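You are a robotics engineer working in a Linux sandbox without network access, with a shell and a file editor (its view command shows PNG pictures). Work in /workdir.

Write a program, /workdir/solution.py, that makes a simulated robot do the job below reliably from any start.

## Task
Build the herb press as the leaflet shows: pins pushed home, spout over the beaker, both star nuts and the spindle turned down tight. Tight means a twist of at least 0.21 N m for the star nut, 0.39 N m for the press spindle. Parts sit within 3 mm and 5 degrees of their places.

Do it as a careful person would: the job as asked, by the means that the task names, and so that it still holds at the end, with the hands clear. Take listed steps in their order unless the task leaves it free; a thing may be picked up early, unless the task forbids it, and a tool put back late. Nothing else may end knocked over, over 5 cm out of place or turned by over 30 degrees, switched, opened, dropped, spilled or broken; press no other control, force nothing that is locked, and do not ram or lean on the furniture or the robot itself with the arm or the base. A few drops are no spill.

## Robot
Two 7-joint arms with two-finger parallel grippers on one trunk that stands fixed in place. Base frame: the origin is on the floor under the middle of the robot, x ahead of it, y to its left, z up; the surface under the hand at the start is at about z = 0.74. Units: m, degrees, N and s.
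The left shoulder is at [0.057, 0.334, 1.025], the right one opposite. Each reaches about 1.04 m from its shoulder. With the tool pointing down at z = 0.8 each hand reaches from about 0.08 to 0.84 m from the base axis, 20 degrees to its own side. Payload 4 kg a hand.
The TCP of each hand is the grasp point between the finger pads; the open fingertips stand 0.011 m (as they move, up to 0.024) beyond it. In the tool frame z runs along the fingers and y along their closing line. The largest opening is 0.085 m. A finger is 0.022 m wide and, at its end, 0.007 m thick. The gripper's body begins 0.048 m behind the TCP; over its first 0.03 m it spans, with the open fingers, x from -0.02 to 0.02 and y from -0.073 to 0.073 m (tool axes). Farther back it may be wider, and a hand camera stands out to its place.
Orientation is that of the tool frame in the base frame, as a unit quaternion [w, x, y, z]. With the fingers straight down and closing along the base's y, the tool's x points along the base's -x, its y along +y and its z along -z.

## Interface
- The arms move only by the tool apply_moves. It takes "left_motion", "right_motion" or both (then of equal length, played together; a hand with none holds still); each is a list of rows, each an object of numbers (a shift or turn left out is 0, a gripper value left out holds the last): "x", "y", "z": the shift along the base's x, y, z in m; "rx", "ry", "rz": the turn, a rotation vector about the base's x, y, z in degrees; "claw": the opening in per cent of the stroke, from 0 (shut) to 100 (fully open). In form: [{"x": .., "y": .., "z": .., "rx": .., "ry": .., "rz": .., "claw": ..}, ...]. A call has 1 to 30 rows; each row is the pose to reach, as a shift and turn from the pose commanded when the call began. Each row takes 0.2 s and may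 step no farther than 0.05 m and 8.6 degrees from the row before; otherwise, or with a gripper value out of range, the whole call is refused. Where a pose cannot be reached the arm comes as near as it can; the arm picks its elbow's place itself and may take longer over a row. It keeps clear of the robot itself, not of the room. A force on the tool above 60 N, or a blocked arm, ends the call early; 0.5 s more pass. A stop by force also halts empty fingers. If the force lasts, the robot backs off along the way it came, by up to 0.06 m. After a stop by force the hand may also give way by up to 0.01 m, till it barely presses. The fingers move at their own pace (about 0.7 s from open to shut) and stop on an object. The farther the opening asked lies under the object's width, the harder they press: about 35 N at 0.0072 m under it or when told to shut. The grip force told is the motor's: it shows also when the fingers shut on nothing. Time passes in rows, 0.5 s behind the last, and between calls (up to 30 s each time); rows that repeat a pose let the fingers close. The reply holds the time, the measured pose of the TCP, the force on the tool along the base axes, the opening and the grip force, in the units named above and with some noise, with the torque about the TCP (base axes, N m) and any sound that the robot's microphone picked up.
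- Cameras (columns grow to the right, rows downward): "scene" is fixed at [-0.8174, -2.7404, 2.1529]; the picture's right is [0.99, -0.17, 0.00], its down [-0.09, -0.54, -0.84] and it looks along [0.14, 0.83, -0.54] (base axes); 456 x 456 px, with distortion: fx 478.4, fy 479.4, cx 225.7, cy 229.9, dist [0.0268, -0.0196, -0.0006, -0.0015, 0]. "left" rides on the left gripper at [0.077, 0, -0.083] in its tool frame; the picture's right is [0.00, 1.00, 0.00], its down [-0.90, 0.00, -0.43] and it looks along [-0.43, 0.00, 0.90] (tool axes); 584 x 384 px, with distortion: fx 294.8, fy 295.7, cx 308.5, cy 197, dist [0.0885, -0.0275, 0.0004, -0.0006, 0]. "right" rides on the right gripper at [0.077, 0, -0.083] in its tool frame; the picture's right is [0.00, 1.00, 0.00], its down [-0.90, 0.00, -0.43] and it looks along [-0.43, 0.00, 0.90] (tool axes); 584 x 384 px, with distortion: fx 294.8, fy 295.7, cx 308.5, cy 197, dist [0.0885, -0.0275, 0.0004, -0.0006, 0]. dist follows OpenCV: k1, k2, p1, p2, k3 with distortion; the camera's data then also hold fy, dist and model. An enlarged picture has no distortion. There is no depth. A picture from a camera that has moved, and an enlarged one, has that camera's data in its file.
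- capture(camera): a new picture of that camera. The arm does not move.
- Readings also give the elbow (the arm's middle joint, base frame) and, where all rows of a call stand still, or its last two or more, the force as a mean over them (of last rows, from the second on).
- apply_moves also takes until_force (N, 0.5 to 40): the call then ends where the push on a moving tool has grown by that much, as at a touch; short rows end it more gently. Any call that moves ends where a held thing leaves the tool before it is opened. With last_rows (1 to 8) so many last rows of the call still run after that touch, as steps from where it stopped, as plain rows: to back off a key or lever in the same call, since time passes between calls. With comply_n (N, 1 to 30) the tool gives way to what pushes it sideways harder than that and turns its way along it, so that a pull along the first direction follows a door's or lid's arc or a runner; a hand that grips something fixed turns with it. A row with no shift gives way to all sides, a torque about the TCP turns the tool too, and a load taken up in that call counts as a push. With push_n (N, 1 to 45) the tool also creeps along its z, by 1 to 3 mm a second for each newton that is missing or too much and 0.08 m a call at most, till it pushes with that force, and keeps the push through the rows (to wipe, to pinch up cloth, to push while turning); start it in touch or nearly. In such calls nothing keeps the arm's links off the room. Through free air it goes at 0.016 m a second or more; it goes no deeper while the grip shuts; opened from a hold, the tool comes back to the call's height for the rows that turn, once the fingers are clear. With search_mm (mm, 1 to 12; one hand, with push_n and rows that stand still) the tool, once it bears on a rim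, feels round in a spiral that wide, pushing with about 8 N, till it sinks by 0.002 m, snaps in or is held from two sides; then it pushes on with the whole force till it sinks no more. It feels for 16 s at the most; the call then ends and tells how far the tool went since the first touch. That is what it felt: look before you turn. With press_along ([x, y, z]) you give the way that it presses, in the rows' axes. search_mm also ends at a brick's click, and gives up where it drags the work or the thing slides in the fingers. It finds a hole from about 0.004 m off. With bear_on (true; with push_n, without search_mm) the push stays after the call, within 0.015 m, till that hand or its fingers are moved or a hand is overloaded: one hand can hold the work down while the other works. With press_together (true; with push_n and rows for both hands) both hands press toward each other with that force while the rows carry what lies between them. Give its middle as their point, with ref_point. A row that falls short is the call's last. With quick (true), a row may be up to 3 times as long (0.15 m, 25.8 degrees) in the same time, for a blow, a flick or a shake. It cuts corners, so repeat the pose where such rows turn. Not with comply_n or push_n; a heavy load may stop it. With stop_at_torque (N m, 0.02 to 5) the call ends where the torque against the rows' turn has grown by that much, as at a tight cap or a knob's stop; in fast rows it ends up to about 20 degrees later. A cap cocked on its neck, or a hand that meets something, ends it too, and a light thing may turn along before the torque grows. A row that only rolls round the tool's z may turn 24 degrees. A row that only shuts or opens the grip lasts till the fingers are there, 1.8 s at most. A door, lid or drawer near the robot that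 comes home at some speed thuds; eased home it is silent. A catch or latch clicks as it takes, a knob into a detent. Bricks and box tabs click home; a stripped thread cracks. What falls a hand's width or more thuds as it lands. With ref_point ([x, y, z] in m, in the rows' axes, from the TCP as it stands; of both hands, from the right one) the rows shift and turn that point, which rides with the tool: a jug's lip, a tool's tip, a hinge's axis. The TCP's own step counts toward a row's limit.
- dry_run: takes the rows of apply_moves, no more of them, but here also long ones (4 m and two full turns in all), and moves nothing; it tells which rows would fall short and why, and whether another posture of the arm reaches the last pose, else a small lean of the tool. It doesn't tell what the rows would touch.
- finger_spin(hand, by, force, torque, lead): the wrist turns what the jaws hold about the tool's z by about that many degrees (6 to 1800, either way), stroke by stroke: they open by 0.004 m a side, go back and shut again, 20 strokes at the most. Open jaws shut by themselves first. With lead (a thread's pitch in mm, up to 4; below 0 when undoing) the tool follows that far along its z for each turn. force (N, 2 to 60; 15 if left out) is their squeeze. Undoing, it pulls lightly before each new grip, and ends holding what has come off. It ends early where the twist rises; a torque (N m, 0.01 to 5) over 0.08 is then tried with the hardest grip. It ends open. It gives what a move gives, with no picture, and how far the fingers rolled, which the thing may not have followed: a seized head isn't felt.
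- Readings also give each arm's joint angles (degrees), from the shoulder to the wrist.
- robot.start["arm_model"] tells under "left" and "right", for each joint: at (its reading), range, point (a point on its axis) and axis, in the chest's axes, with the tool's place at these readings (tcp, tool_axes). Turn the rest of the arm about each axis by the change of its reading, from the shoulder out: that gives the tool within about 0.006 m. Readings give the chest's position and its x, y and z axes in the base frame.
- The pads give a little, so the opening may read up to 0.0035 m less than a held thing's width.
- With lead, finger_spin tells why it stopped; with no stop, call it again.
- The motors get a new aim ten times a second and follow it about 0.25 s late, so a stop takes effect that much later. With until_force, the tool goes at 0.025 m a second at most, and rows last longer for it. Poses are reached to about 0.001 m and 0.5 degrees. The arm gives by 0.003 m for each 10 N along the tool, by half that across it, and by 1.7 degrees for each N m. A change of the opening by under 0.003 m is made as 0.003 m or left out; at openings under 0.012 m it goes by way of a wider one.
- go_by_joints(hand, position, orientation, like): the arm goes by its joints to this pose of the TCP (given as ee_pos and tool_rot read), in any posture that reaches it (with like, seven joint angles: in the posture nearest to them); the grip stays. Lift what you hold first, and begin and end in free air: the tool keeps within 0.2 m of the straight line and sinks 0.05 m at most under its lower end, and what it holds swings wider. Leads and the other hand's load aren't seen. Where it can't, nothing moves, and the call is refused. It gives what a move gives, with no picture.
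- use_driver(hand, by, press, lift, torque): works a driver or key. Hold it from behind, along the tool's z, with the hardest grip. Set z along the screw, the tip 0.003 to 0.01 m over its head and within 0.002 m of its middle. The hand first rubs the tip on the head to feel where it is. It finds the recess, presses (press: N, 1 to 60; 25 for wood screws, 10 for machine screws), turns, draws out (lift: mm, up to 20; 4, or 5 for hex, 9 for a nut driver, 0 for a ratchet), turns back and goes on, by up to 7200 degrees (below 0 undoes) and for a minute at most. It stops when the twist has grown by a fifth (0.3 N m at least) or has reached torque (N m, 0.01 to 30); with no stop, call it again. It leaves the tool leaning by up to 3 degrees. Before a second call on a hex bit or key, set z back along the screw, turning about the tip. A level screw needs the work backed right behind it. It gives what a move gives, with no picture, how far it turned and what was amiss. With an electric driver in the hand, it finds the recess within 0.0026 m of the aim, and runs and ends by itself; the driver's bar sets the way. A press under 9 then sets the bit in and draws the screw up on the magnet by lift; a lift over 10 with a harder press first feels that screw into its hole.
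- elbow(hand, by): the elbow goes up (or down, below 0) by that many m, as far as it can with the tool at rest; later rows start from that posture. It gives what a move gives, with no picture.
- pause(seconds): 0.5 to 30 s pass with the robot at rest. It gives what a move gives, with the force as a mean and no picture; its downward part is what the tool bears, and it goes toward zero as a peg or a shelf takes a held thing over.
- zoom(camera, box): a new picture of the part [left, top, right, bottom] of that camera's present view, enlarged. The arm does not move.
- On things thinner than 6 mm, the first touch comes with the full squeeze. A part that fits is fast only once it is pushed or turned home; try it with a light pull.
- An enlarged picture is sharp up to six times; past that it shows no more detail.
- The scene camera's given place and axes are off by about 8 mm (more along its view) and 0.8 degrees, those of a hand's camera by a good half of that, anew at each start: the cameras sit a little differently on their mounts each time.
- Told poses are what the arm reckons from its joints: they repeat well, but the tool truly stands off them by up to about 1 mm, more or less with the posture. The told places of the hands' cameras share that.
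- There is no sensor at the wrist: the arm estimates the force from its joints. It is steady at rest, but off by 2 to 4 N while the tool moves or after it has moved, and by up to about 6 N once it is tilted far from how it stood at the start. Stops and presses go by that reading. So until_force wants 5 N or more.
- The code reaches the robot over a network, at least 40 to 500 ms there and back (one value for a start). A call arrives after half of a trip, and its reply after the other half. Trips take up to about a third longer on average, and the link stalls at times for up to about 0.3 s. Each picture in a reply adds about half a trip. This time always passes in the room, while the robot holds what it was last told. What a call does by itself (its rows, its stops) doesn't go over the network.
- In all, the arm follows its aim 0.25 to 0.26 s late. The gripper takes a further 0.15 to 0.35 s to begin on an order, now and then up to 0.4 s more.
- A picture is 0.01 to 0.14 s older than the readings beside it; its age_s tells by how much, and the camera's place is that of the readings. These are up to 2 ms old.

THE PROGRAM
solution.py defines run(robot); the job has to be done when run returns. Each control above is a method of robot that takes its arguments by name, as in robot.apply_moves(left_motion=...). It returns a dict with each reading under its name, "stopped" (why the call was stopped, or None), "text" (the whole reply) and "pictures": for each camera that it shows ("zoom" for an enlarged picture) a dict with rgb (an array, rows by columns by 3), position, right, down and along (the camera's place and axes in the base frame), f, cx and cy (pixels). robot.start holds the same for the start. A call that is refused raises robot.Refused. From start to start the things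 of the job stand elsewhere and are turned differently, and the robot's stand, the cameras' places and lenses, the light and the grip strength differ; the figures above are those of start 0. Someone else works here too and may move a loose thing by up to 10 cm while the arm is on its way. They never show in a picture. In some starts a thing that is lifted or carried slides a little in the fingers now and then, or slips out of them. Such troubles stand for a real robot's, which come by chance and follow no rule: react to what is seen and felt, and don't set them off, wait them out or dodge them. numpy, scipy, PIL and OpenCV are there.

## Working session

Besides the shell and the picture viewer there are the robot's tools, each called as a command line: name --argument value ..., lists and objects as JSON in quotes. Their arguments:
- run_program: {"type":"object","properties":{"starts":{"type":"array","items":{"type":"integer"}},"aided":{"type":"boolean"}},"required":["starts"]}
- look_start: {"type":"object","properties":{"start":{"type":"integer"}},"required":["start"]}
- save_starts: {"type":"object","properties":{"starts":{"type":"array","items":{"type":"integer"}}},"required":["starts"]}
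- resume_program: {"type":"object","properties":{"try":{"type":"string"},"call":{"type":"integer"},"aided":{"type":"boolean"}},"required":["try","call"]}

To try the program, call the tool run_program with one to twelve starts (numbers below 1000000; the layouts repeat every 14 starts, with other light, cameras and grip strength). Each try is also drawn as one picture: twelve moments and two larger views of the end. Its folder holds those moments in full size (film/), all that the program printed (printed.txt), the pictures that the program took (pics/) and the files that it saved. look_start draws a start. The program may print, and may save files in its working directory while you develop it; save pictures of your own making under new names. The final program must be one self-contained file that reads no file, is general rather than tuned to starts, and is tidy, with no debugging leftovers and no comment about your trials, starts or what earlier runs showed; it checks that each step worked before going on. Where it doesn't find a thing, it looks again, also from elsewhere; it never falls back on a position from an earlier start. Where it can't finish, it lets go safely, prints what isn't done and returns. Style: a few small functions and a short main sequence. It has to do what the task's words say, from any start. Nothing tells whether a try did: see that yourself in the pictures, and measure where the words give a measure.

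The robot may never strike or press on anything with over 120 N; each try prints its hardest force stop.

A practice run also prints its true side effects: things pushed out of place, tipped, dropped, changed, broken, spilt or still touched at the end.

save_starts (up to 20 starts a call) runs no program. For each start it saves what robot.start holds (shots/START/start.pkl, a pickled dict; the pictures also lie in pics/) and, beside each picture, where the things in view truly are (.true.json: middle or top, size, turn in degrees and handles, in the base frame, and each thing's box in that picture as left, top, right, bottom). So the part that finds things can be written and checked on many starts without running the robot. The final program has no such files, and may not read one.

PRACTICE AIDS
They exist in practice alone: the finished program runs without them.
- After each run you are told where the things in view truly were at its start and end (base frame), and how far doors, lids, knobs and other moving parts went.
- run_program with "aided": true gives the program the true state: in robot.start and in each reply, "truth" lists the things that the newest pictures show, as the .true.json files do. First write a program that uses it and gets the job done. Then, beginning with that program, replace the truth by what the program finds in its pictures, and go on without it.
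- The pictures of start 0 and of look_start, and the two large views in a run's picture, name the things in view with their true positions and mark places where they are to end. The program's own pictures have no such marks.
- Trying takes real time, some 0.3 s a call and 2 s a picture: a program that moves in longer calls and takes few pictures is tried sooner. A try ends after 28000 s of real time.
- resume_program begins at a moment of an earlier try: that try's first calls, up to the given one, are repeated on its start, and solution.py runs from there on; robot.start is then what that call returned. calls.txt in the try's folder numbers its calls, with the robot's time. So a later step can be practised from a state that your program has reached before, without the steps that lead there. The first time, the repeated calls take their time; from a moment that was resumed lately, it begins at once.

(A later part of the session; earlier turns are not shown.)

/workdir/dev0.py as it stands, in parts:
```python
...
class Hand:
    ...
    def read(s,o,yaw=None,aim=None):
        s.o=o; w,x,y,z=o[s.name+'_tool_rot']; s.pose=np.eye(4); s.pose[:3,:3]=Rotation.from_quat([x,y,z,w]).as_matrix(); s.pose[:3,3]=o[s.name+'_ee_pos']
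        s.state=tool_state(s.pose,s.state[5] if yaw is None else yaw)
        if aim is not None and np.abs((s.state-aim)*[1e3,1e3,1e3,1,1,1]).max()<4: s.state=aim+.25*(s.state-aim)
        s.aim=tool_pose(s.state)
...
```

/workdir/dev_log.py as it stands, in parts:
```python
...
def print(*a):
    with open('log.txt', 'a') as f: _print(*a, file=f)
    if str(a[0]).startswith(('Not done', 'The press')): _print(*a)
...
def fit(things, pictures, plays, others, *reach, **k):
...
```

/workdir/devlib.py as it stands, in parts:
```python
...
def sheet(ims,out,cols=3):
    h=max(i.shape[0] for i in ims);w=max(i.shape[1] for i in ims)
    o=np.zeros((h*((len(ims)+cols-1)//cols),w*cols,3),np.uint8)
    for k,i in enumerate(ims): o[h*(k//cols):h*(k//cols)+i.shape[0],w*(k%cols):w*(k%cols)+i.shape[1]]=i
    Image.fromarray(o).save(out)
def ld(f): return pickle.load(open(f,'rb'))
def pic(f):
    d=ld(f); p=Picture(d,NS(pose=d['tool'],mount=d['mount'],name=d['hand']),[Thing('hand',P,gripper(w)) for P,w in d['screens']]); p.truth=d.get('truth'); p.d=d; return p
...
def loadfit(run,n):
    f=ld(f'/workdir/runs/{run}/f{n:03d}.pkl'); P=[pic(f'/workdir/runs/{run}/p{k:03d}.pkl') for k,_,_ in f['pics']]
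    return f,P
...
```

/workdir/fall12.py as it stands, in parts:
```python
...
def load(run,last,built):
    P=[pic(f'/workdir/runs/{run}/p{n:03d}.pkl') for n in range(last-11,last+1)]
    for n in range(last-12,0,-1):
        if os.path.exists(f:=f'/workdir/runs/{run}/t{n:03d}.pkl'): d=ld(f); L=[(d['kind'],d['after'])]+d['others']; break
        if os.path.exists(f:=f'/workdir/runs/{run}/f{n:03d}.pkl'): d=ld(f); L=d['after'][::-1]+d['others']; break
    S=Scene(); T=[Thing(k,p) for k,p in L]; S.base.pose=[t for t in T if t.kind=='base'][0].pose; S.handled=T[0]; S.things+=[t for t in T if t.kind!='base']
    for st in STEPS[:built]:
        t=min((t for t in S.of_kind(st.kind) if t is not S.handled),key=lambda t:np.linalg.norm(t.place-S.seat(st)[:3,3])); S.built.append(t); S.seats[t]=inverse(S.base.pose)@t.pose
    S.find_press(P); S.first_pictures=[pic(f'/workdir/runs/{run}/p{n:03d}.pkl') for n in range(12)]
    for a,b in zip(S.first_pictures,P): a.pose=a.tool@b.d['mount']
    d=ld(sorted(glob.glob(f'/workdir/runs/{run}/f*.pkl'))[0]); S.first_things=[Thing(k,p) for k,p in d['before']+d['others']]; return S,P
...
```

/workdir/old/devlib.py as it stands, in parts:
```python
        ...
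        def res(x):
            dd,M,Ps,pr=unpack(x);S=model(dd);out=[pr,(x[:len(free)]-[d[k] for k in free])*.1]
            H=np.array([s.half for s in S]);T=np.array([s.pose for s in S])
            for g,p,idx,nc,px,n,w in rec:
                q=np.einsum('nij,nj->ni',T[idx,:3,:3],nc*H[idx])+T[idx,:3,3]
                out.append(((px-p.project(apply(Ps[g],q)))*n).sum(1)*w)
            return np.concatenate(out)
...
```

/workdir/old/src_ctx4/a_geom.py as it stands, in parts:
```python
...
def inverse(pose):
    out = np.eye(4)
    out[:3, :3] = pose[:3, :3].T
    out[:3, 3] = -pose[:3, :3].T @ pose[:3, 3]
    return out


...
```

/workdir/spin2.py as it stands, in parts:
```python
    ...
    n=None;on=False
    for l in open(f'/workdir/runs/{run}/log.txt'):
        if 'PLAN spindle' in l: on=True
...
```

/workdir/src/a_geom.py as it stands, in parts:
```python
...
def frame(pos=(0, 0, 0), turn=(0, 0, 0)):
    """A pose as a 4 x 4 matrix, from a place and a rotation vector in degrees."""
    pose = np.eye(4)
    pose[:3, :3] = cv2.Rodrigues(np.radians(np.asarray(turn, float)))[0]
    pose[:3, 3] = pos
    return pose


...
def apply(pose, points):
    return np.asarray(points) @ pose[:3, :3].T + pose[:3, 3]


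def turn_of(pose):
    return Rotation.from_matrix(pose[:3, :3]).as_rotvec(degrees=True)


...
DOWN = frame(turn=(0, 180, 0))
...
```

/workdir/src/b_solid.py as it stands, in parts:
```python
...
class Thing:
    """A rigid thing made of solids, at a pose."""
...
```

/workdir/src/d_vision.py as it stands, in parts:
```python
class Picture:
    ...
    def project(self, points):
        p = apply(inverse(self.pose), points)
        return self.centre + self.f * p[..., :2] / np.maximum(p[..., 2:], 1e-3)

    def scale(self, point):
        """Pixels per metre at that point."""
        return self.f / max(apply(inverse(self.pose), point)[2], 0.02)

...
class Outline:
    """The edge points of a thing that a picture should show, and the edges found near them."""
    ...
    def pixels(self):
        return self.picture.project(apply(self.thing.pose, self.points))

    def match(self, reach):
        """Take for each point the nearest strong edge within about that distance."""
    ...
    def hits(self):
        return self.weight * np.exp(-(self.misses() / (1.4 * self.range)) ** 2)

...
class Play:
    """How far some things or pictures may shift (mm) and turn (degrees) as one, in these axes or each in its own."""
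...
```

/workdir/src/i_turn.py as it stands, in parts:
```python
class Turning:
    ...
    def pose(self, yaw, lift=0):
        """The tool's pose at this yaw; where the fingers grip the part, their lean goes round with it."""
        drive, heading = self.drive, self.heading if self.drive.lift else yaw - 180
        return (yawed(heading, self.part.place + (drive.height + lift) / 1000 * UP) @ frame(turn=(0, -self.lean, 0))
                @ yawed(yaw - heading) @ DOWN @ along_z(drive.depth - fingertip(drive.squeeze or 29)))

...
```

View /workdir/v/a.png

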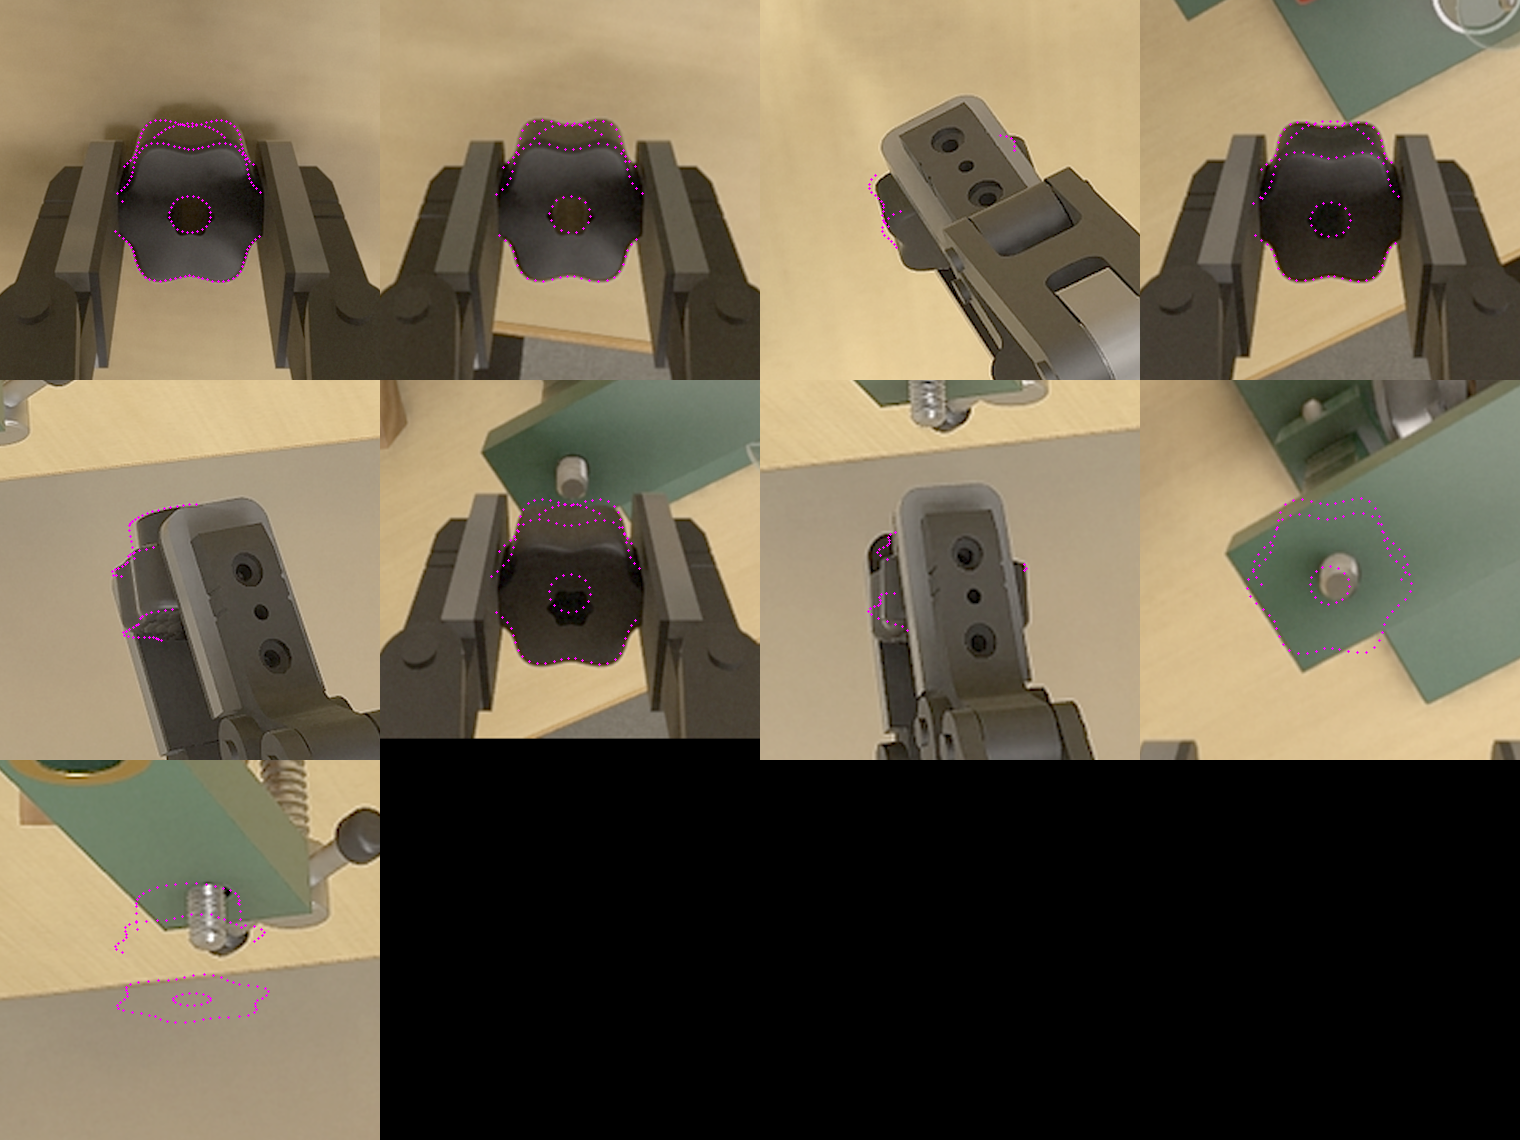

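```bash
cd /workdir && cat >> devlib.py <<'EOF'
def hitview(p,T,O,half=.03,out=380,gamma=.55,dots=True):
    u,v=p.project(T.centre); h=half*p.scale(T.centre); M=np.array([[out/2/h,0,out/2-u*out/2/h],[0,out/2/h,out/2-v*out/2/h]])
    im=np.uint8(255*(cv2.warpAffine(p.rgb,M,(out,out),flags=cv2.INTER_CUBIC)/255.)**gamma); o=Outline(T,p,O)
    if len(o.points) and dots:
        o.match(0)
        for (u,v),h in zip(o.pixels()@M[:,:2].T+M[:,2],o.hits()): cv2.circle(im,(int(u*16),int(v*16)),24,(int(255*(1-h)),int(255*h),0),-1,cv2.LINE_AA,4)
        cv2.putText(im,'%.2f n%d'%(o.hits().mean(),len(o.points)),(4,16),0,.5,(0,0,255),1)
    return im
EOF
cat > /tmp/v.py <<'EOF'
exec(open('/workdir/devlib.py').read())
run='054_start145'; ims=[]
for n in (126,128,189):
    d=ld(f'runs/{run}/t{n:03d}.pkl'); O=[Thing(k,p) for k,p in d['others']]
    P=[pic(f'runs/{run}/p{k:03d}.pkl') for k in d['pics']]
    for p in P: ims+=[hitview(p,Thing(d['kind'],d[w]),O) for w in ('before','after')]
sheet(ims,'v/a.png',4)
EOF
python3 /tmp/v.py
```

```text
(no output)
```

View /workdir/v/a.png

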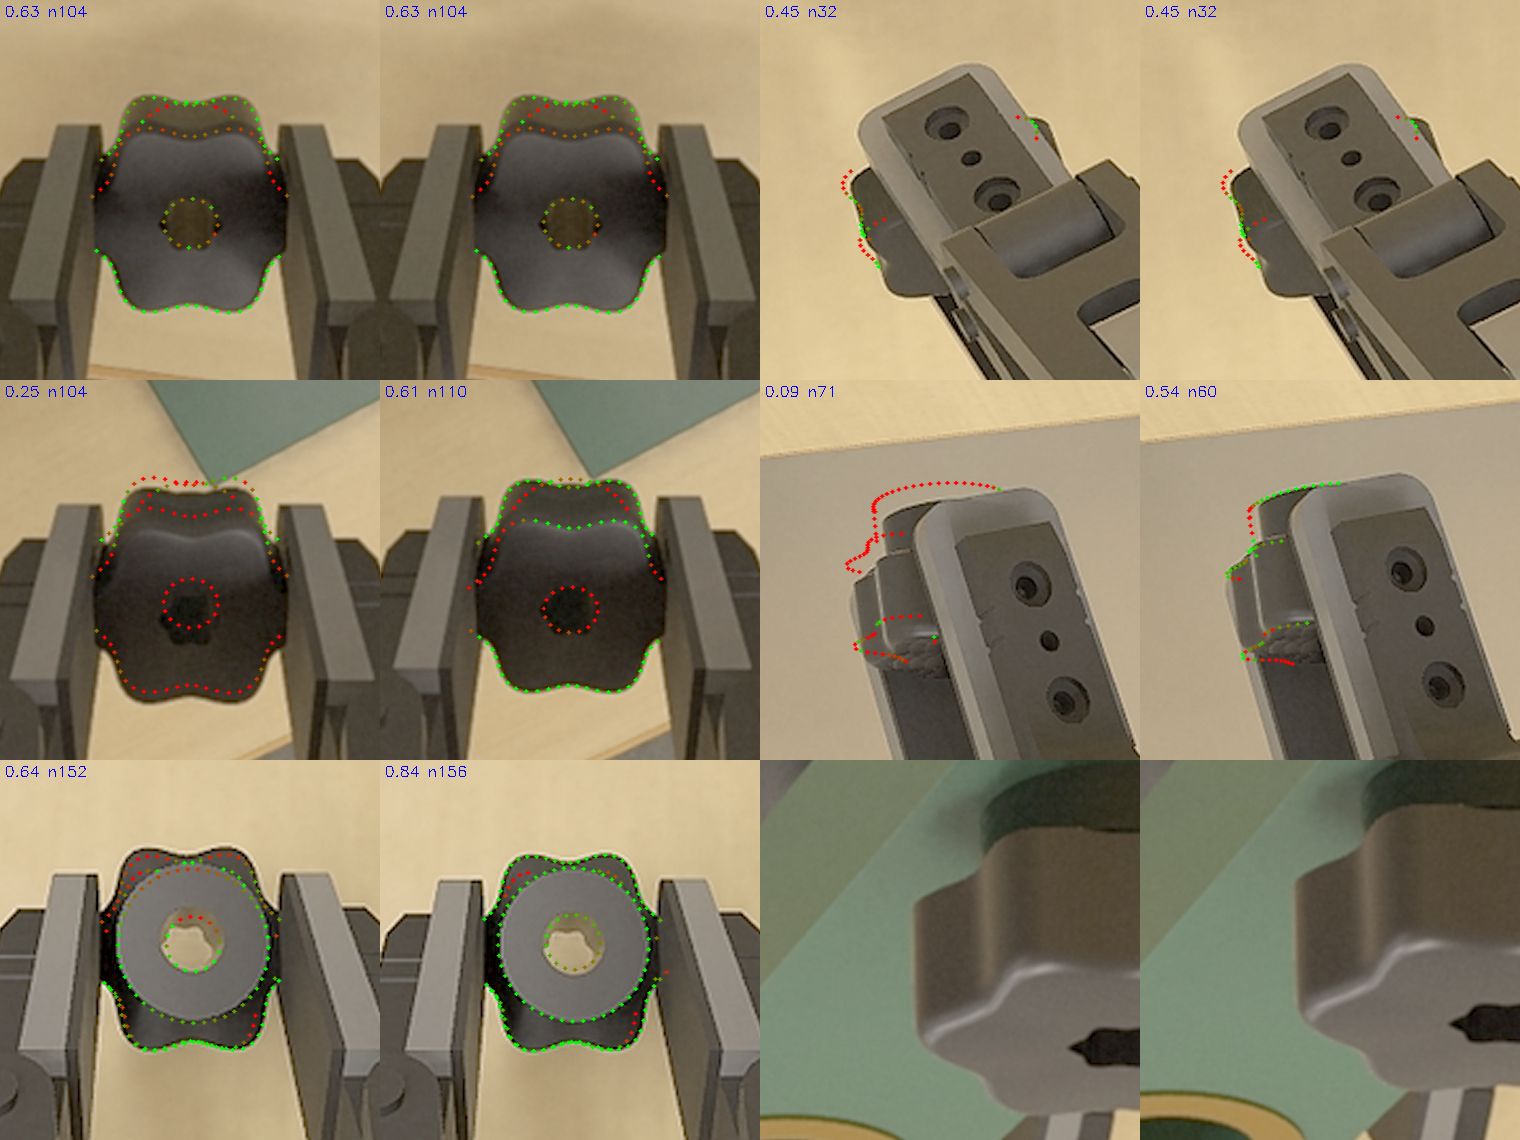

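```bash
cd /workdir && cat > /tmp/v.py <<'EOF'
exec(open('/workdir/devlib.py').read())
np.set_printoptions(precision=2)
run='054_start145'; ims=[]
d0=ld(f'runs/{run}/t128.pkl'); ref=inverse(d0['tool'])@d0['before']
def rel(tool,pose): m=inverse(tool)@pose@inverse(ref); return np.r_[m[:3,3]*1000,turn_of(m)]
print('ref in tool',ref[:3,3]*1000,turn_of(ref@DOWN))
for n in (128,132,136,140):
    d=ld(f'runs/{run}/t{n:03d}.pkl'); O=[Thing(k,p) for k,p in d['others']]; tool=d['tool']
    P=[pic(f'runs/{run}/p{k:03d}.pkl') for k in d['pics']]; view=P[1].pose; res=[]
    print(n,'before',rel(tool,d['before']),'after',rel(tool,d['after']))
    for sw in range(-20,21,4):
      for los in (-4,0,4):
        T=Thing('nut',tool@frame(np.array([.7,0,-.7])*los/1000,(0,sw,0))@ref); P[1].pose=view
        s=fit([T],P,[Play([T],(3,.7,3,.5,5,.5),tool),Play([P[1]],(1,1,1,0,0,0),tool)],O,[.002],[.004])[0]
        res.append((s,sw,los,rel(tool,T.pose),T.pose,P[1].pose))
    res.sort(key=lambda r:-r[0])
    for r in res[:5]: print('   %.2f'%r[0],r[1:4])
    P[1].pose=res[0][5]; ims+=[hitview(p,Thing('nut',res[0][4]),O) for p in P]
sheet(ims,'v/a.png',4)
EOF
python3 /tmp/v.py; grep -n "" runs/054_start145/calls.txt | sed -n '590,641p' | cut -c1-150
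```

```text
ref in tool [-2.76  0.41 27.42] [  3.09 -11.7  -29.39]
128 before [ 0. -0.  0.  0.  0.  0.] after [-1.67 -0.03 -2.2   0.05  5.49 -0.02]
   0.66 (4, -4, array([-1.84, -0.08, -1.88, -0.24,  4.74, -0.13]))
   0.65 (8, -4, array([-1.85, -0.07, -1.91, -0.19,  4.92, -0.12]))
   0.65 (0, 0, array([-1.73, -0.1 , -1.91, -0.2 ,  4.36, -0.13]))
   0.64 (8, 4, array([-1.67, -0.08, -2.06, -0.15,  4.69, -0.12]))
   0.64 (12, -4, array([-1.87, -0.06, -1.91, -0.18,  4.99, -0.12]))
132 before [-1.67 -0.03 -2.2   0.05  5.49 -0.02] after [-1.67 -0.03 -2.2   0.05  5.49 -0.02]
   0.54 (-8, 4, array([  3.49,  -0.07,  -6.15,   0.02, -19.92,   0.04]))
   0.54 (-16, 4, array([  3.51,  -0.09,  -6.02,   0.01, -20.43,   0.07]))
   0.54 (-20, 4, array([  3.68,  -0.11,  -5.97,   0.07, -21.34,   0.1 ]))
   0.53 (-12, 4, array([  3.43,  -0.07,  -6.27,   0.03, -18.87,   0.01]))
   0.42 (0, 0, array([-0.6 , -0.19, -1.42, -0.05, -9.15,  0.03]))
136 before [-1.64 -0.45 -2.69  0.1   5.59 -0.02] after [-1.64 -0.45 -2.69  0.1   5.59 -0.02]
   0.54 (-12, 4, array([  3.51,  -0.07,  -6.15,   0.02, -19.33,   0.03]))
   0.53 (-16, 4, array([  3.48,  -0.11,  -5.89,   0.03, -20.71,   0.01]))
   0.51 (-8, 4, array([  3.45,  -0.06,  -6.24,  -0.02, -18.53,   0.02]))
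   0.50 (-20, 4, array([  3.43,  -0.09,  -5.69,   0.1 , -21.26,  -0.03]))
   0.45 (-4, 4, array([  2.77,  -0.05,  -7.09,   0.01, -13.67,  -0.07]))
140 before [-1.63 -0.82 -2.99  0.11  5.76 -0.02] after [-1.63 -0.82 -2.99  0.11  5.76 -0.02]
   0.54 (-12, 4, array([  3.37,  -0.1 ,  -5.99,   0.06, -19.55,   0.01]))
   0.54 (-8, 4, array([  3.42,  -0.09,  -6.03,  -0.01, -19.86,   0.06]))
   0.52 (-20, 4, array([  3.58,  -0.09,  -5.65,   0.05, -22.16,  -0.06]))
   0.49 (-16, 4, array([  3.14,  -0.04,  -5.72,   0.18, -19.89,  -0.08]))
   0.46 (-4, 4, array([  2.91,  -0.04,  -7.15,   0.08, -13.96,  -0.06]))
590:590 839.8 s zoom
591:591 842.4 s apply_moves
592:592 843.5 s pause
593:593 843.6 s zoom
594:594 844.7 s pause
595:595 844.8 s zoom
596:596 846.4 s apply_moves
597:597 847.5 s apply_moves
598:598 849.0 s apply_moves
599:599 850.1 s apply_moves
600:600 851.2 s pause
601:601 851.3 s zoom
602:602 852.4 s pause
603:603 852.5 s zoom
604:604 856.5 s apply_moves
605:605 857.6 s pause
606:606 857.7 s zoom
607:607 858.8 s pause
608:608 858.9 s zoom
609:609 860.8 s pause
610:610 860.8 s zoom
611:611 862.0 s pause
612:612 862.0 s zoom
613:613 863.7 s apply_moves
614:614 866.8 s apply_moves
615:615 868.8 s apply_moves
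616:616 869.9 s pause
617:617 870.0 s zoom
618:618 871.1 s pause
619:619 871.2 s zoom
620:620 873.1 s pause
621:621 873.1 s zoom
622:622 874.3 s pause
623:623 874.3 s zoom
624:624 876.1 s apply_moves
625:625 877.2 s pause
626:626 877.3 s zoom
627:627 878.4 s pause
628:628 878.5 s zoom
629:629 880.4 s pause
630:630 880.5 s zoom
631:631 881.6 s pause
632:632 881.6 s zoom
633:633 883.3 s apply_moves
634:634 887.6 s apply_moves
635:635 889.4 s apply_moves
636:636 891.0 s apply_moves
637:637 892.7 s apply_moves
638:638 893.8 s pause
639:639 893.9 s zoom
640:640 895.0 s pause
641:641 895.1 s zoom
```

View /workdir/v/a.png

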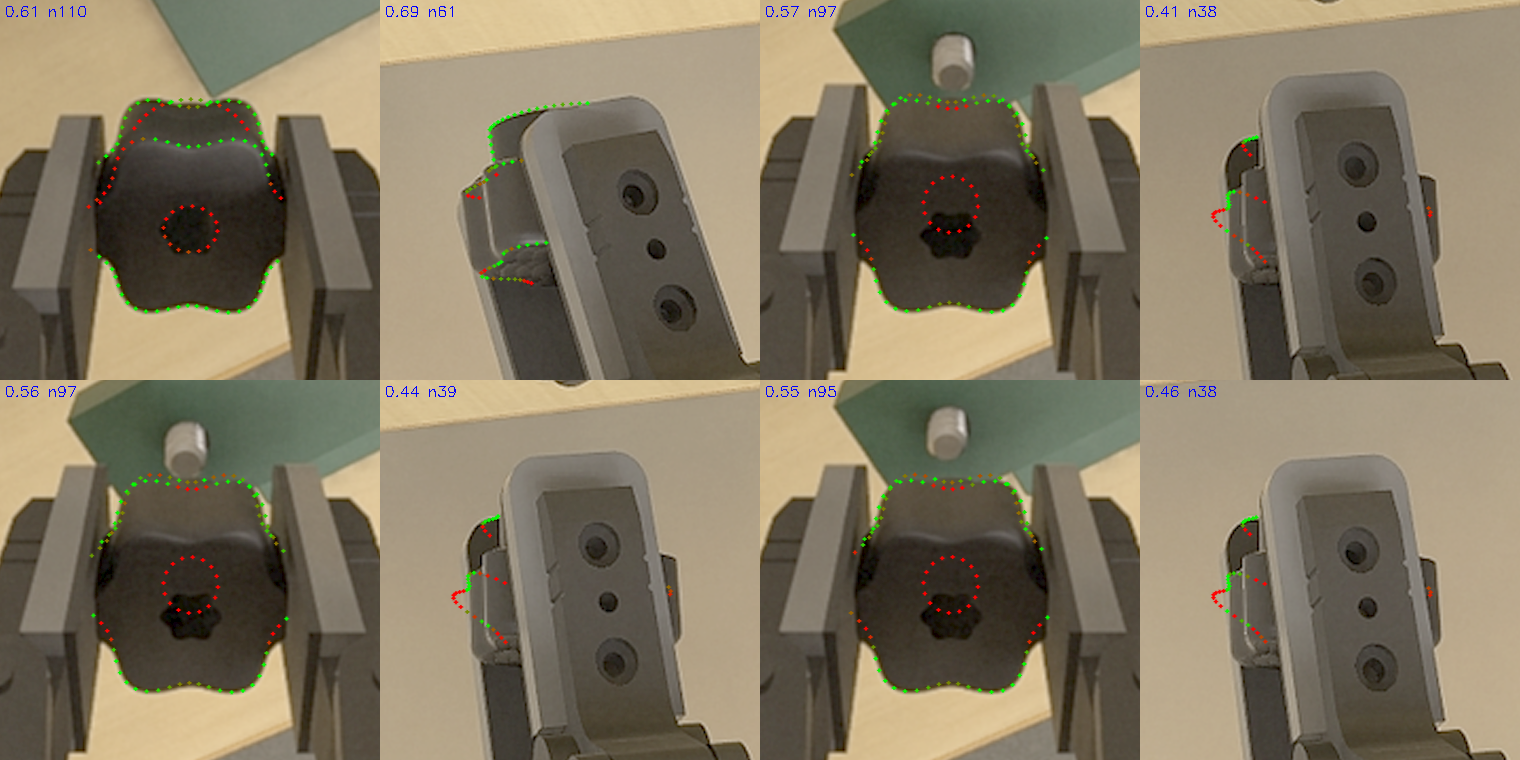

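```bash
cd /workdir && grep -H "SLID" runs/0{3[4-9],4*,5*}_*/log.txt 2>/dev/null | sed 's#runs/##; s#/log.txt:# #' | awk '{print}' | cut -c1-140 | awk '{k=$6; print k, $0}' | sort -s -k1,1 | cut -d' ' -f2- | head -120
```

```text
034_start57 [c404 t619 p92] SLID basket [-1.6 -0.1  7.1 -0.2  0.6 -0. ] t since lift 17
038_start80 [c495 t950 p113] SLID basket [ 3.3 -0.5 -3.1 -0.8  4.  -0.1] t since lift 7
040_start12 [c953 t1686 p187] SLID basket [ 2.1  0.2 -1.8 -0.  -0.1  0. ] t since lift 20
040_start5 [c955 t1838 p189] SLID basket [ 0.5  0.5 -1.9 -0.3  0.3  0.6] t since lift 25
041_start102 [c411 t645 p94] SLID basket [ 0.5  0.1 -1.3 -0.1 -0.   0. ] t since lift 18
045_start105 [c419 t634 p98] SLID basket [ 1.3 -0.8 -1.6 -0.  -0.1 -0. ] t since lift 16
045_start108 [c449 t749 p104] SLID basket [-0.6  0.   4.  -0.1  0.3 -0. ] t since lift 19
053_start134 [c545 t1013 p113] SLID basket [-1.5  0.9 17.4 -0.8 -0.9 -0. ] t since lift 7
039_start4 [c984 t1610 p178] SLID beaker [-1.7 -0.1  4.2 -0.2  2.5 -0. ] t since lift 18
041_start102 [c313 t492 p66] SLID beaker [-0.2  0.3  4.   0.3 -0.5 -0.1] t since lift 19
041_start98 [c320 t573 p66] SLID beaker [ 2.  -0.1 -0.1 -0.1 -0.2 -0. ] t since lift 21
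038_start83 [c503 t810 p120] SLID crossbar [ 2.6  0.4 -3.3 -0.2  0.5  0.1] t since lift 6
045_start108 [c538 t880 p128] SLID crossbar [ 2.8 -0.   3.9 -0.2 -0.5 -0. ] t since lift 21
045_start110 [c510 t790 p116] SLID crossbar [ 1.7 -0.   1.1 -0.1 -0.7 -0. ] t since lift 5
034_start58 [c788 t1364 p148] SLID nut [-2.  -0.1  0.7 -0.1  5.1 -0.1] t since lift 18
034_start61 [c548 t838 p129] SLID nut [-2.   0.   0.5 -0.1  5.7  0.1] t since lift 12
034_start64 [c573 t895 p133] SLID nut [-1.6 -0.2  0.2 -0.2  5.1 -0. ] t since lift 16
034_start64 [c793 t1311 p154] SLID nut [-2.  -0.2  0.4 -0.1  6.4 -0. ] t since lift 18
041_start101 [c940 t1697 p154] SLID nut [ 1.7  0.2 -1.9  0.  -1.  -0.1] t since lift 6
041_start102 [c550 t852 p127] SLID nut [-2.6 -0.1 12.5 -0.3 -0.9 -0.1] t since lift 5
041_start102 [c561 t863 p131] SLID nut [ 1.8 -0.1  0.  -0.2 -3.2  0. ] t since lift 16
045_start109 [c526 t862 p125] SLID nut [-7.  -0.  11.7 -0.3 15.1 -0. ] t since lift 6
045_start111 [c821 t1465 p160] SLID nut [ 2.6  0.  -2.3 -0.  -1.2  0. ] t since lift 6
054_start144 [c1130 t1882 p190] SLID nut [-2.9 -0.   3.5 -0.1  6.3 -0. ] t since lift 6
054_start145 [c603 t852 p129] SLID nut [-1.7 -0.  -2.2  0.1  5.5 -0. ] t since lift 13
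054_start145 [c1085 t1651 p190] SLID nut [ 3.4 -0.4 -2.7  0.1 -1.1  0.2] t since lift 5
054_start146 [c593 t850 p127] SLID nut [ 1.9 -0.1 -1.2  0.  -2.2 -0. ] t since lift 5
039_start4 [c1029 t1676 p191] SLID pan [ 0.1 -0.5 -0.1 -1.1 -0.  -0.2] t since lift 17
040_start12 [c828 t1476 p161] SLID pan [-0.4  0.4 -0.2  3.1  1.3  1.7] t since lift 6
041_start100 [c582 t992 p111] SLID pan [-0.4 -0.8  1.3 -1.2  0.3 -0.7] t since lift 5
041_start100 [c589 t1003 p113] SLID pan [ 0.5 -0.  -1.9 -1.8  0.2 -0.9] t since lift 16
041_start101 [c419 t709 p91] SLID pan [-0.6  0.4  0.9  1.6  0.9  0.6] t since lift 6
041_start99 [c355 t554 p79] SLID pan [-0.7  0.6  1.5  1.4  0.8  0.7] t since lift 5
045_start105 [c372 t565 p85] SLID pan [ 0.  -0.2 -1.4  1.3  0.4  0.2] t since lift 18
045_start106 [c372 t589 p85] SLID pan [ 0.4 -0.2 -0.5 -1.1 -0.5 -0.2] t since lift 24
045_start108 [c394 t666 p89] SLID pan [-0.7  0.1  1.   0.2  0.6  0. ] t since lift 5
045_start110 [c376 t582 p85] SLID pan [-0.3  0.4  0.3  0.9  0.3 -0.1] t since lift 17
045_start111 [c359 t600 p83] SLID pan [-1.6  0.2  1.8  2.7  1.8  0.8] t since lift 6
045_start111 [c371 t616 p87] SLID pan [ 1.1  0.6 -2.2  1.8 -0.5  0.6] t since lift 22
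045_start116 [c530 t944 p114] SLID pan [-0.1 -0.4  0.8 -0.4 -0.2  0. ] t since lift 17
053_start133 [c476 t860 p95] SLID pan [-0.3  0.5  0.1  2.4  0.8  0.8] t since lift 7
053_start133 [c485 t876 p97] SLID pan [-0.2  0.4  0.4  0.9  0.1  0.3] t since lift 23
053_start136 [c512 t777 p106] SLID pan [0.9 0.1 3.4 0.3 0.  0.9] t since lift 16
053_start136 [c540 t825 p112] SLID pan [-1.3  0.8  2.   2.1  1.5  1.1] t since lift 5
053_start137 [c391 t630 p83] SLID pan [ 1.7 -0.6  3.5 -0.4 -0.3 -2. ] t since lift 17
053_start139 [c378 t572 p79] SLID pan [-0.8  0.5  1.6  2.4  1.3  1.3] t since lift 5
053_start139 [c390 t587 p83] SLID pan [ 0.3  0.7 -0.8  1.2 -0.2  0.3] t since lift 20
054_start140 [c405 t571 p81] SLID pan [-1.1 -1.   2.1 -1.9  0.8 -1. ] t since lift 5
054_start141 [c403 t639 p79] SLID pan [-0.7  0.6  1.   2.2  1.   1.1] t since lift 6
054_start144 [c404 t635 p81] SLID pan [-0.1 -0.4  0.3 -0.6 -0.1  0. ] t since lift 18
039_start1 [c432 t711 p79] SLID pin [-0.9 -0.1 -0.9  0.   6.   0.1] t since lift 5
039_start1 [c556 t908 p103] SLID pin [ 2.1 -0.  -0.   0.1 -3.8  0.3] t since lift 5
039_start4 [c735 t1214 p130] SLID pin [ 2.4  0.2 -0.1 -0.  -3.4 -0. ] t since lift 5
039_start4 [c741 t1219 p132] SLID pin [-1.4 -0.1 -0.7  0.1  3.4  0.2] t since lift 10
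039_start9 [c449 t729 p79] SLID pin [ 2.5  0.1 -0.8  0.  -4.3  0.2] t since lift 6
039_start9 [c578 t934 p105] SLID pin [ 0.3  0.1  2.6  0.1 -4.3  0.4] t since lift 6
040_start12 [c553 t955 p107] SLID pin [ 3.1  0.  -0.4 -0.  -5.  -0.1] t since lift 6
040_start2 [c454 t850 p87] SLID pin [ 2.  -0.3  0.1  0.1 -3.3 -0.3] t since lift 16
040_start2 [c563 t1053 p109] SLID pin [ 3.3  0.3 -1.1  0.  -2.7  0.2] t since lift 18
040_start5 [c434 t818 p81] SLID pin [ 2.8  0.2 -0.9 -0.  -3.2  0.1] t since lift 6
040_start5 [c589 t1132 p113] SLID pin [ 2.3  0.2 -0.1 -0.2 -3.4 -0.7] t since lift 6
045_start108 [c236 t386 p48] SLID pin [ 1.4 -0.3 -0.4  0.1 -1.6 -0.1] t since lift 13
053_start134 [c315 t571 p65] SLID pin [ 2.1  0.1  1.8  0.  -2.3 -0.4] t since lift 17
038_start81 [c435 t879 p99] SLID plate [-0.6 -0.5 12.   0.3  0.6  0. ] t since lift 8
045_start109 [c442 t728 p105] SLID plate [ 0.3 -0.1  2.3  0.4 -0.4  0.1] t since lift 16
053_start133 [c584 t1057 p119] SLID plate [ 0.1 -0.3  2.3 -0.3  0.8  0. ] t since lift 19
053_start137 [c485 t776 p107] SLID plate [-0.  -0.1  4.3  0.3 -0.4  0.1] t since lift 17
034_start66 [c234 t502 p36] SLID spindle [-7.3  0.1  1.8  0.5 28.8 -0.6] t since lift 7
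034_start66 [c307 t658 p49] SLID spindle [-8.2  0.1  1.8  0.2 28.2 -0.4] t since lift 8
034_start66 [c376 t814 p62] SLID spindle [-8.3 -0.2 -1.5 -0.2 30.4  0.6] t since lift 8
038_start81 [c984 t2112 p157] SLID spindle [-17.8  -0.2  29.6   0.1 -10.   -0.1] t since lift 8
038_start81 [c989 t2121 p159] SLID spindle [-18.1  -1.1  30.8   0.5 -24.5   0.4] t since lift 16
038_start81 [c994 t2130 p161] SLID spindle [-21.4  -0.8  31.5   0.5 -10.5  -0.1] t since lift 25
038_start81 [c999 t2138 p163] SLID spindle [-19.2  -0.7  28.4   0.2   0.7   0.4] t since lift 34
038_start82 [c1109 t1876 p179] SLID spindle [ -6.1  -0.9   8.1  -0.2 -23.5   0.5] t since lift 5
038_start82 [c1114 t1881 p181] SLID spindle [-9.9  0.2 17.7 -0.1  1.1 -0. ] t since lift 11
045_start106 [c1169 t1992 p198] SLID spindle [  2.2  -0.4   0.9   0.4 -14.4  -0.5] t since lift 5
045_start106 [c1182 t2006 p202] SLID spindle [-3.8 -0.2 -0.2 -0.3 15.2 -0.3] t since lift 20
045_start108 [c1321 t2420 p181] SLID spindle [ 0.1 -0.3 -0.1 -0.8 -0.6  0.9] t since lift 6
053_start135 [c1231 t2399 p214] SLID spindle [ 0.7  0.5 -0.6  1.2 -1.2 -1. ] t since lift 7
053_start139 [c1323 t2364 p197] SLID spindle [-0.3 -0.1  0.4 -0.4 -0.4  0.7] t since lift 5
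054_start145 [c1458 t2285 p231] SLID spindle [-1.  -0.1  3.6  0.  -0.3 -0. ] t since lift 17
034_start61 [c172 t282 p31] SLID upright [-3.6 -0.3  4.   0.1  0.7  0. ] t since lift 6
034_start61 [c184 t296 p35] SLID upright [ 3.6  0.2 -3.8  0.2 -0.5  0.2] t since lift 19
038_start80 [c169 t332 p31] SLID upright [-3.4 -0.3  2.8  0.2 -0.3  0.2] t since lift 7
039_start4 [c392 t655 p69] SLID upright [ 3.  -0.5 -3.8  0.1  1.7  0.1] t since lift 5
039_start4 [c600 t1011 p104] SLID upright [-0.8  0.1  0.1 -0.1  1.4 -0.1] t since lift 5
039_start6 [c237 t483 p43] SLID upright [ 2.8  0.1 -2.5  0.1 -1.6  0.1] t since lift 59
040_start2 [c327 t616 p59] SLID upright [-3.2  0.   3.8  0.9 13.7  0.2] t since lift 18
053_start134 [c201 t372 p37] SLID upright [-4.9 -0.  22.4  0.1  0.3  0.2] t since lift 7
```

```bash
cd /workdir && cat trk3.py; echo; cat trk2.py | head -40
```

```text
"""dev: the present tracker on every saved track call, as saved and with made-up slides"""
exec(open('/workdir/devlib.py').read())
np.set_printoptions(precision=0)
import os
tot=Counter()
for run in sys.argv[1:]:
  for f in sorted(glob.glob(f'/workdir/runs/{run}/t[0-9]*.pkl')):
    d=ld(f); P=[pic(f'/workdir/runs/{run}/p{k:03d}.pkl') for k in d['pics']]; S=Scene(); S.things=[Thing(k,p) for k,p in d['others']]
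    part=Thing(d['kind'],d['before']); tool=d['tool']; hand=P[0].screens[0]; was=np.abs(d['after']-d['before']).max()>1e-9
    v=P[1].pose
    def track():
        P[1].pose=v; b=part.skin(); S.track(part,hand,*P); return np.linalg.norm(part.skin()-b,axis=1).mean()>.004
    m=track(); e=inverse(tool)@part.pose@inverse(d['before'])@tool
    if m or was: print(run[4:],f[-7:-4],'%-8s'%d['kind'],'was',was,'now',m,np.r_[e[:3,3]*1000,turn_of(e)].round(),flush=True)
    elif os.environ.get('FAKE'):
        down=tool[:3,:3]@unit(tool[2,:3]*[-1,0,-1])/1000
        for drop,sw in ((8,0),(14,0),(8,-15)):
            part.pose=tool@frame(turn=(0,-sw,0))@inverse(tool)@frame(-drop*down)@d['before']; m=track()
            err=np.linalg.norm(part.centre-apply(d['before'],part.middle)); tot[d['kind'],drop,sw,'ok' if err<.005 else 'wrong' if m else 'missed']+=1
for k in sorted({k[:3] for k in tot}): print(k,[tot[(*k,w)] for w in('ok','missed','wrong')])

"""dev: shares of the unchanged and of the best moved hypothesis for every saved track call"""
exec(open('/workdir/devlib.py').read())
np.set_printoptions(precision=2)
def per(part,P,O):
    out=[]
    for p in P:
        o=Outline(part,p,O)
        if len(o.points): o.match(0); out.append('%.2f/%d'%(o.hits().mean(),len(o.points)))
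        else: out.append('-')
    return ' '.join(out)
for run in sys.argv[1:]:
  for f in sorted(glob.glob(f'/workdir/runs/{run}/t[0-9]*.pkl')):
    d=ld(f); P=[pic(f'/workdir/runs/{run}/p{k:03d}.pkl') for k in d['pics']]; O=[Thing(k,p) for k,p in d['others']]
    part=Thing(d['kind'],d['before']); tool=d['tool']
    [s]=fit([part],P,[Play([part],(3,.7,3,.5,5,.5),tool)],O,[0.004]); moved=np.abs(d['after']-d['before']).max()>1e-9
    a=per(part,P,O); b=''
    if moved or s<.6:
        if moved: part.pose=d['after']; m=inverse(tool)@part.pose@inverse(d['before'])@tool; b='-> '+per(part,P,O)+' '+str(np.r_[m[:3,3]*1000,turn_of(m)].round())
        print(run[4:],f[-7:-4],'%-8s %.2f'%(d['kind'],s),a,b,flush=True)
```

```bash
cd /workdir && cat > nutgrip.py <<'EOF'
"""dev: how a held part's pose in the hand changes between gripping and seating"""
exec(open('/workdir/devlib.py').read())
import os
np.set_printoptions(precision=1)
kind=sys.argv[1]
for run in sorted(os.listdir('runs')):
    if not run.startswith(tuple(sys.argv[2:])) or not os.path.exists(f'runs/{run}/log.txt'): continue
    L=open(f'runs/{run}/log.txt').read().split('\n'); cur=None
    for l in L:
        m=re.match(r'\[c(\d+) t(\d+) p(\d+)\] +(\w+) ?(.*)',l)
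        if not m: continue
        p,what,rest=int(m[3]),m[4],m[5]
        if what=='PLAN': cur=dict(n=0,ins=[],obs=[]) if rest.startswith(kind) else None
        if cur is None: continue
        if what=='confirm': cur['n']+=1; cur['p']=p
        if what=='observe' and not cur['ins']: cur['last']=p-1; cur['obs'].append(rest.split()[0])
        if what=='insert': cur['ins'].append(rest.split('F [')[0].replace('  ',' ')[:24])
        if what in('SEATED','FAILED') and 'last' in cur:
            def g(n):
                f=ld(f'runs/{run}/f{n:03d}.pkl'); d=ld(f'runs/{run}/p{n:03d}.pkl'); own=f['pics'][0][2]@inverse(d['mount']); return inverse(own)@f['after'][-1][1]
            a,b=g(cur['p']),g(cur['last']); z=lambda P:np.degrees(np.arctan2(P[0,2],-P[2,2])); c=lambda P:apply(P,(0,0,.014))*1000
            print(run[:3],run[9:].rjust(3),p,'lean %5.1f -> %5.1f'%(z(a),z(b)),'centre',c(a),'d',c(b)-c(a),' '.join(cur['obs']),cur['ins'],what if what=='FAILED' else rest[len(kind):len(kind)+20]); cur=None
EOF
python3 nutgrip.py nut 045 053 054
```

```text
045 105 154 lean  12.1 ->  13.9 centre [-0.  -0.1 13.3] d [ 1.1 -0.1 -1. ] 0.70 0.69 ['True [-0.6 -0.2 1.1 0.2 ']  [ 0.5 -0.5  1.6 -0.
045 105 171 lean  12.1 ->  13.4 centre [-0.6  0.2 13.5] d [ 1.6 -0.3 -1.4] 0.70 0.72 ['True [-0.7 0.3 1.8 0.1 0']  [ 1.  -0.9  1.1 -1.
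045 106 135 lean   0.4 ->  -0.6 centre [-0.7  0.7 13.8] d [ 1.2  0.1 -1.1] 0.80 ['True [0.5 0.1 1. 0.4 0. ']  [   0.4   -0.9    1
045 106 152 lean  12.0 ->  12.5 centre [-0.5  0.7 13.6] d [ 1.3 -0.1 -1.1] 0.72 0.69 ['True [ 0.1 0.4 1.  0.1 -']  [   0.8   -1.1    0
045 107 133 lean  -0.2 ->  -0.9 centre [-0.7  0.7 13.7] d [ 0.8  0.  -0.9] 0.70 ['True [-0.4 0.7 0.6 -0.1 ']  [   0.5   -0.4    0
045 107 150 lean  12.3 ->  14.0 centre [-0.1  0.5 13.7] d [ 1.7  0.2 -1.6] 0.69 0.67 ['True [-0.8 -0.2 1.6 -0.1']  [  0.1  -0.    1.1 
045 108 147 lean  12.0 ->  13.7 centre [-0.2  0.2 13.2] d [ 1.4 -0.  -1.2] 0.68 0.70 ['True [ 0.5 0.3 1.5 0. -0']  [   0.3   -0.6    1
045 108 164 lean  24.9 ->  25.4 centre [-0.2  0.4 15.3] d [ 1.3 -0.1 -1.2] 0.81 0.83 ['True [-0.6 0.3 1.2 0. -0']  [ 1.4 -0.7  1.1 -1.
045 109 135 lean  12.1 ->  -4.3 centre [-0.  -0.1 13.2] d [-3.   0.  10.2] 0.74 0.76 ['True [ 0.2 0.1 1.7 -0.1 ']  [   0.2   -0.3    1
045 109 152 lean  12.0 ->   8.7 centre [-0.5 -0.1 13.5] d [ 0.3 -0.1 -0.4] 0.73 0.72 ['True [-0.1 -0.  0.5 -0.1']  [ -0.1  -1.    1.3 
045 110 135 lean  12.0 ->  11.6 centre [-0.7 -0.5 13.7] d [ 0.8 -0.1 -0.6] 0.73 ['True [ 0.5 0.2 0.8 -0.  ']  [   0.3   -0.     0
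045 110 166 lean  12.1 ->  14.2 centre [-0.   0.  13.2] d [ 1.1 -0.  -0.8] 0.72 0.71 ['True [ 0.2 -0.3 1.1 -0.3']  [  0.5   0.7   1.3 
045 111 151 lean  12.2 ->  13.5 centre [-0.2 -0.1 14.1] d [ 1.2  0.1 -1.6] 0.73 0.74 0.75 ['True [ 0.2 0.3 1.5 -0.2 ']  [ 0.1 -0.7  1.4 -1.
045 111 166 lean  24.8 ->  26.3 centre [-0.3  0.  15.5] d [ 1.7  0.1 -1.7] 0.79 ['True [ 0.2 -0.2 1.5 -0.1']  [  1.   -1.1   1.5 
045 116 179 lean   0.1 ->  -0.7 centre [-0.3 -0.1 13.5] d [ 0.6 -0.1 -0.7] 0.66 ['True [-0.3 -0.4 0.8 -0.1']  [ -0.   -0.1   0.7 
045 116 196 lean  12.0 ->  13.4 centre [ 0.2 -0.1 13.3] d [ 1.1 -0.1 -0.9] 0.67 0.68 ['True [-0.5 -0.3 1.  0.1 ']  [ 0.1 -0.1  1.  -0.
053 133 149 lean  11.9 ->  13.5 centre [-0.6  0.5 13.2] d [ 1.1 -0.1 -0.9] 0.69 0.70 ['True [ 0.4 -0.3 0.9 -0. ']  [ 0.4 -0.6  1.2 -0.
053 133 166 lean  12.0 ->  14.1 centre [ 0.1  0.4 13.3] d [ 1.2  0.  -1.1] 0.71 0.71 ['True [ 0.1 0.  1.4 -0.1 ']  [-0.  -0.6  1.3 -1.
053 134 156 lean  12.0 ->  12.5 centre [-0.1 -0.1 13.3] d [ 0.8 -0.1 -0.7] 0.70 ['True [-0.9 -0.3 0.9 -0.2']  [ 0.6 -0.2  1.2 -0.
053 134 175 lean  12.1 ->  13.2 centre [-0.4  0.1 13.2] d [ 1.2  0.  -1.1] 0.71 0.70 0.70 ['True [ 0.3 -0.3 1.9 -0.1']  [  -0.4   -0.7    1
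053 135 139 lean   0.1 ->  -1.7 centre [ 0.4 -0.5 13.4] d [ 0.8 -0.1 -1. ] 0.69 0.70 ['True [ 0.7 0.4 1.4 0.2 -']  [  0.4  -0.4   1.2 
053 135 156 lean  11.9 ->  13.9 centre [ 0.1 -0.6 13.6] d [ 1.2 -0.1 -1. ] 0.71 0.70 ['True [-1. -0.5 1.7 -0.  ']  [  2.   -0.8   1.3 
053 136 170 lean  11.9 ->  13.6 centre [ 0.1  0.3 13.3] d [ 1.1 -0.1 -0.8] 0.69 0.67 ['True [-0.3 0.1 1.4 0.  0']  [  0.4  -0.6   1.5 
053 136 185 lean  25.0 ->  25.0 centre [ 0.4  0.  15.2] d [ 1.1  0.1 -1.2] 0.81 ['True [ 0.1 -0.1 1.8 -0.2']  [ 0.1 -0.7  1.5 -1.
053 137 139 lean  12.1 ->   9.0 centre [-0.1  0.2 13.5] d [-0.5  0.   0.4] 0.68 0.66 ['True [-0.2 -0.1 0.3 -0.1']  [ 0.1 -1.   1.1 -0.
053 137 156 lean  11.8 ->   8.0 centre [-0.3  0.2 13.8] d [ 0.   0.  -0.1] 0.68 0.65 ['True [-0.5 0.1 0.1 0.1 0']  [ -0.2  -0.8   1.2 
053 138 144 lean  12.0 ->  13.0 centre [-0.3  0.3 13.5] d [ 1.1 -0.1 -1. ] 0.78 ['True [ 0.6 0.4 1.  0.1 -']  [   0.4   -0.3    1
053 138 161 lean  12.0 ->   9.6 centre [-1.2 -0.6 14.1] d [ 0.6 -0.  -0.8] 0.74 0.73 ['True [ 0.2 0.6 1.2 0.2 -']  [ 0.1  1.6  1.5 -0.
053 139 143 lean  12.1 ->  11.9 centre [-0.4  0.2 13.4] d [-1.  -0.1 -2.5] 0.65 0.66 ['True [-0.4 -0.4 0.7 -0.2']  [   0.6   -0.9    1
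053 139 158 lean  25.0 ->  25.8 centre [ 0.2  0.  16. ] d [ 1.   0.  -1.1] 0.85 ['True [ 0.  0.1 1.5 0.1 0']  [ -0.1  -1.3   1.4 
054 140 139 lean   0.2 ->  -4.1 centre [-0.6 -0.4 13.3] d [ 1.3 -0.  -1.5] 0.68 0.67 ['True [-0.5 0.  1.3 -0.1 ']  [  0.6   0.2   1.2 
054 140 156 lean -11.9 -> -12.7 centre [-0.4 -0.3 13.7] d [ 1.3  0.  -1.7] 0.80 0.80 ['True [ 0.8 0.2 1.1 -0.1 ']  [  0.7  -0.4   1.  
054 141 135 lean  -0.2 ->  -4.4 centre [-1.1  0.3 13.1] d [ 1.  -0.  -1.4] 0.69 0.66 ['True [-0.1 0.8 0.9 0.6 0']  [   0.8   -0.1    1
054 141 150 lean -12.1 -> -12.4 centre [ 0.   0.2 12.9] d [ 0.5  0.1 -0.7] 0.75 ['True [ 0.1 0.  0.9 -0. -']  [  0.8   0.4   0.6 
054 142 156 lean   0.2 ->  -1.9 centre [-0.6  0.5 13.6] d [ 0.7 -0.2 -0.8] 0.71 0.70 ['True [ 0.3 0.4 1.2 0.4 -']  [  0.3   0.5   1.1 
054 142 173 lean  11.9 ->  13.9 centre [ 0.2  0.4 13.4] d [ 0.8 -0.2 -0.6] 0.73 0.73 ['True [ 0.  0.5 1.6 0.2 -']  [  0.2  -0.2   1.4 
054 144 181 lean   0.1 ->  -1.0 centre [-0.2  0.4 13.5] d [ 0.6 -0.1 -0.6] 0.72 ['True [-0.3 -0.2 1.1 -0.1']  [ 0.5 -0.1  0.7 -0.
054 144 198 lean  11.8 ->   2.8 centre [ 0.4  0.3 13.4] d [-0.7 -0.1  2.4] 0.74 0.71 ['True [-0.8 -0.6 1. -0.2 ']  [ 1.  -0.8  1.1 -0.Traceback (most recent call last):
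  File "/workdir/nutgrip.py", line 21, in <module>
    a,b=g(cur['p']),g(cur['last']); z=lambda P:np.degrees(np.arctan2(P[0,2],-P[2,2])); c=lambda P:apply(P,(0,0,.014))*1000
                    ~^^^^^^^^^^^^^
  File "/workdir/nutgrip.py", line 20, in g
    f=ld(f'runs/{run}/f{n:03d}.pkl'); d=ld(f'runs/{run}/p{n:03d}.pkl'); own=f['pics'][0][2]@inverse(d['mount']); return inverse(own)@f['after'][-1][1]
  File "<string>", line 17, in ld
FileNotFoundError: [Errno 2] No such file or directory: 'runs/054_start145/f132.pkl'
```

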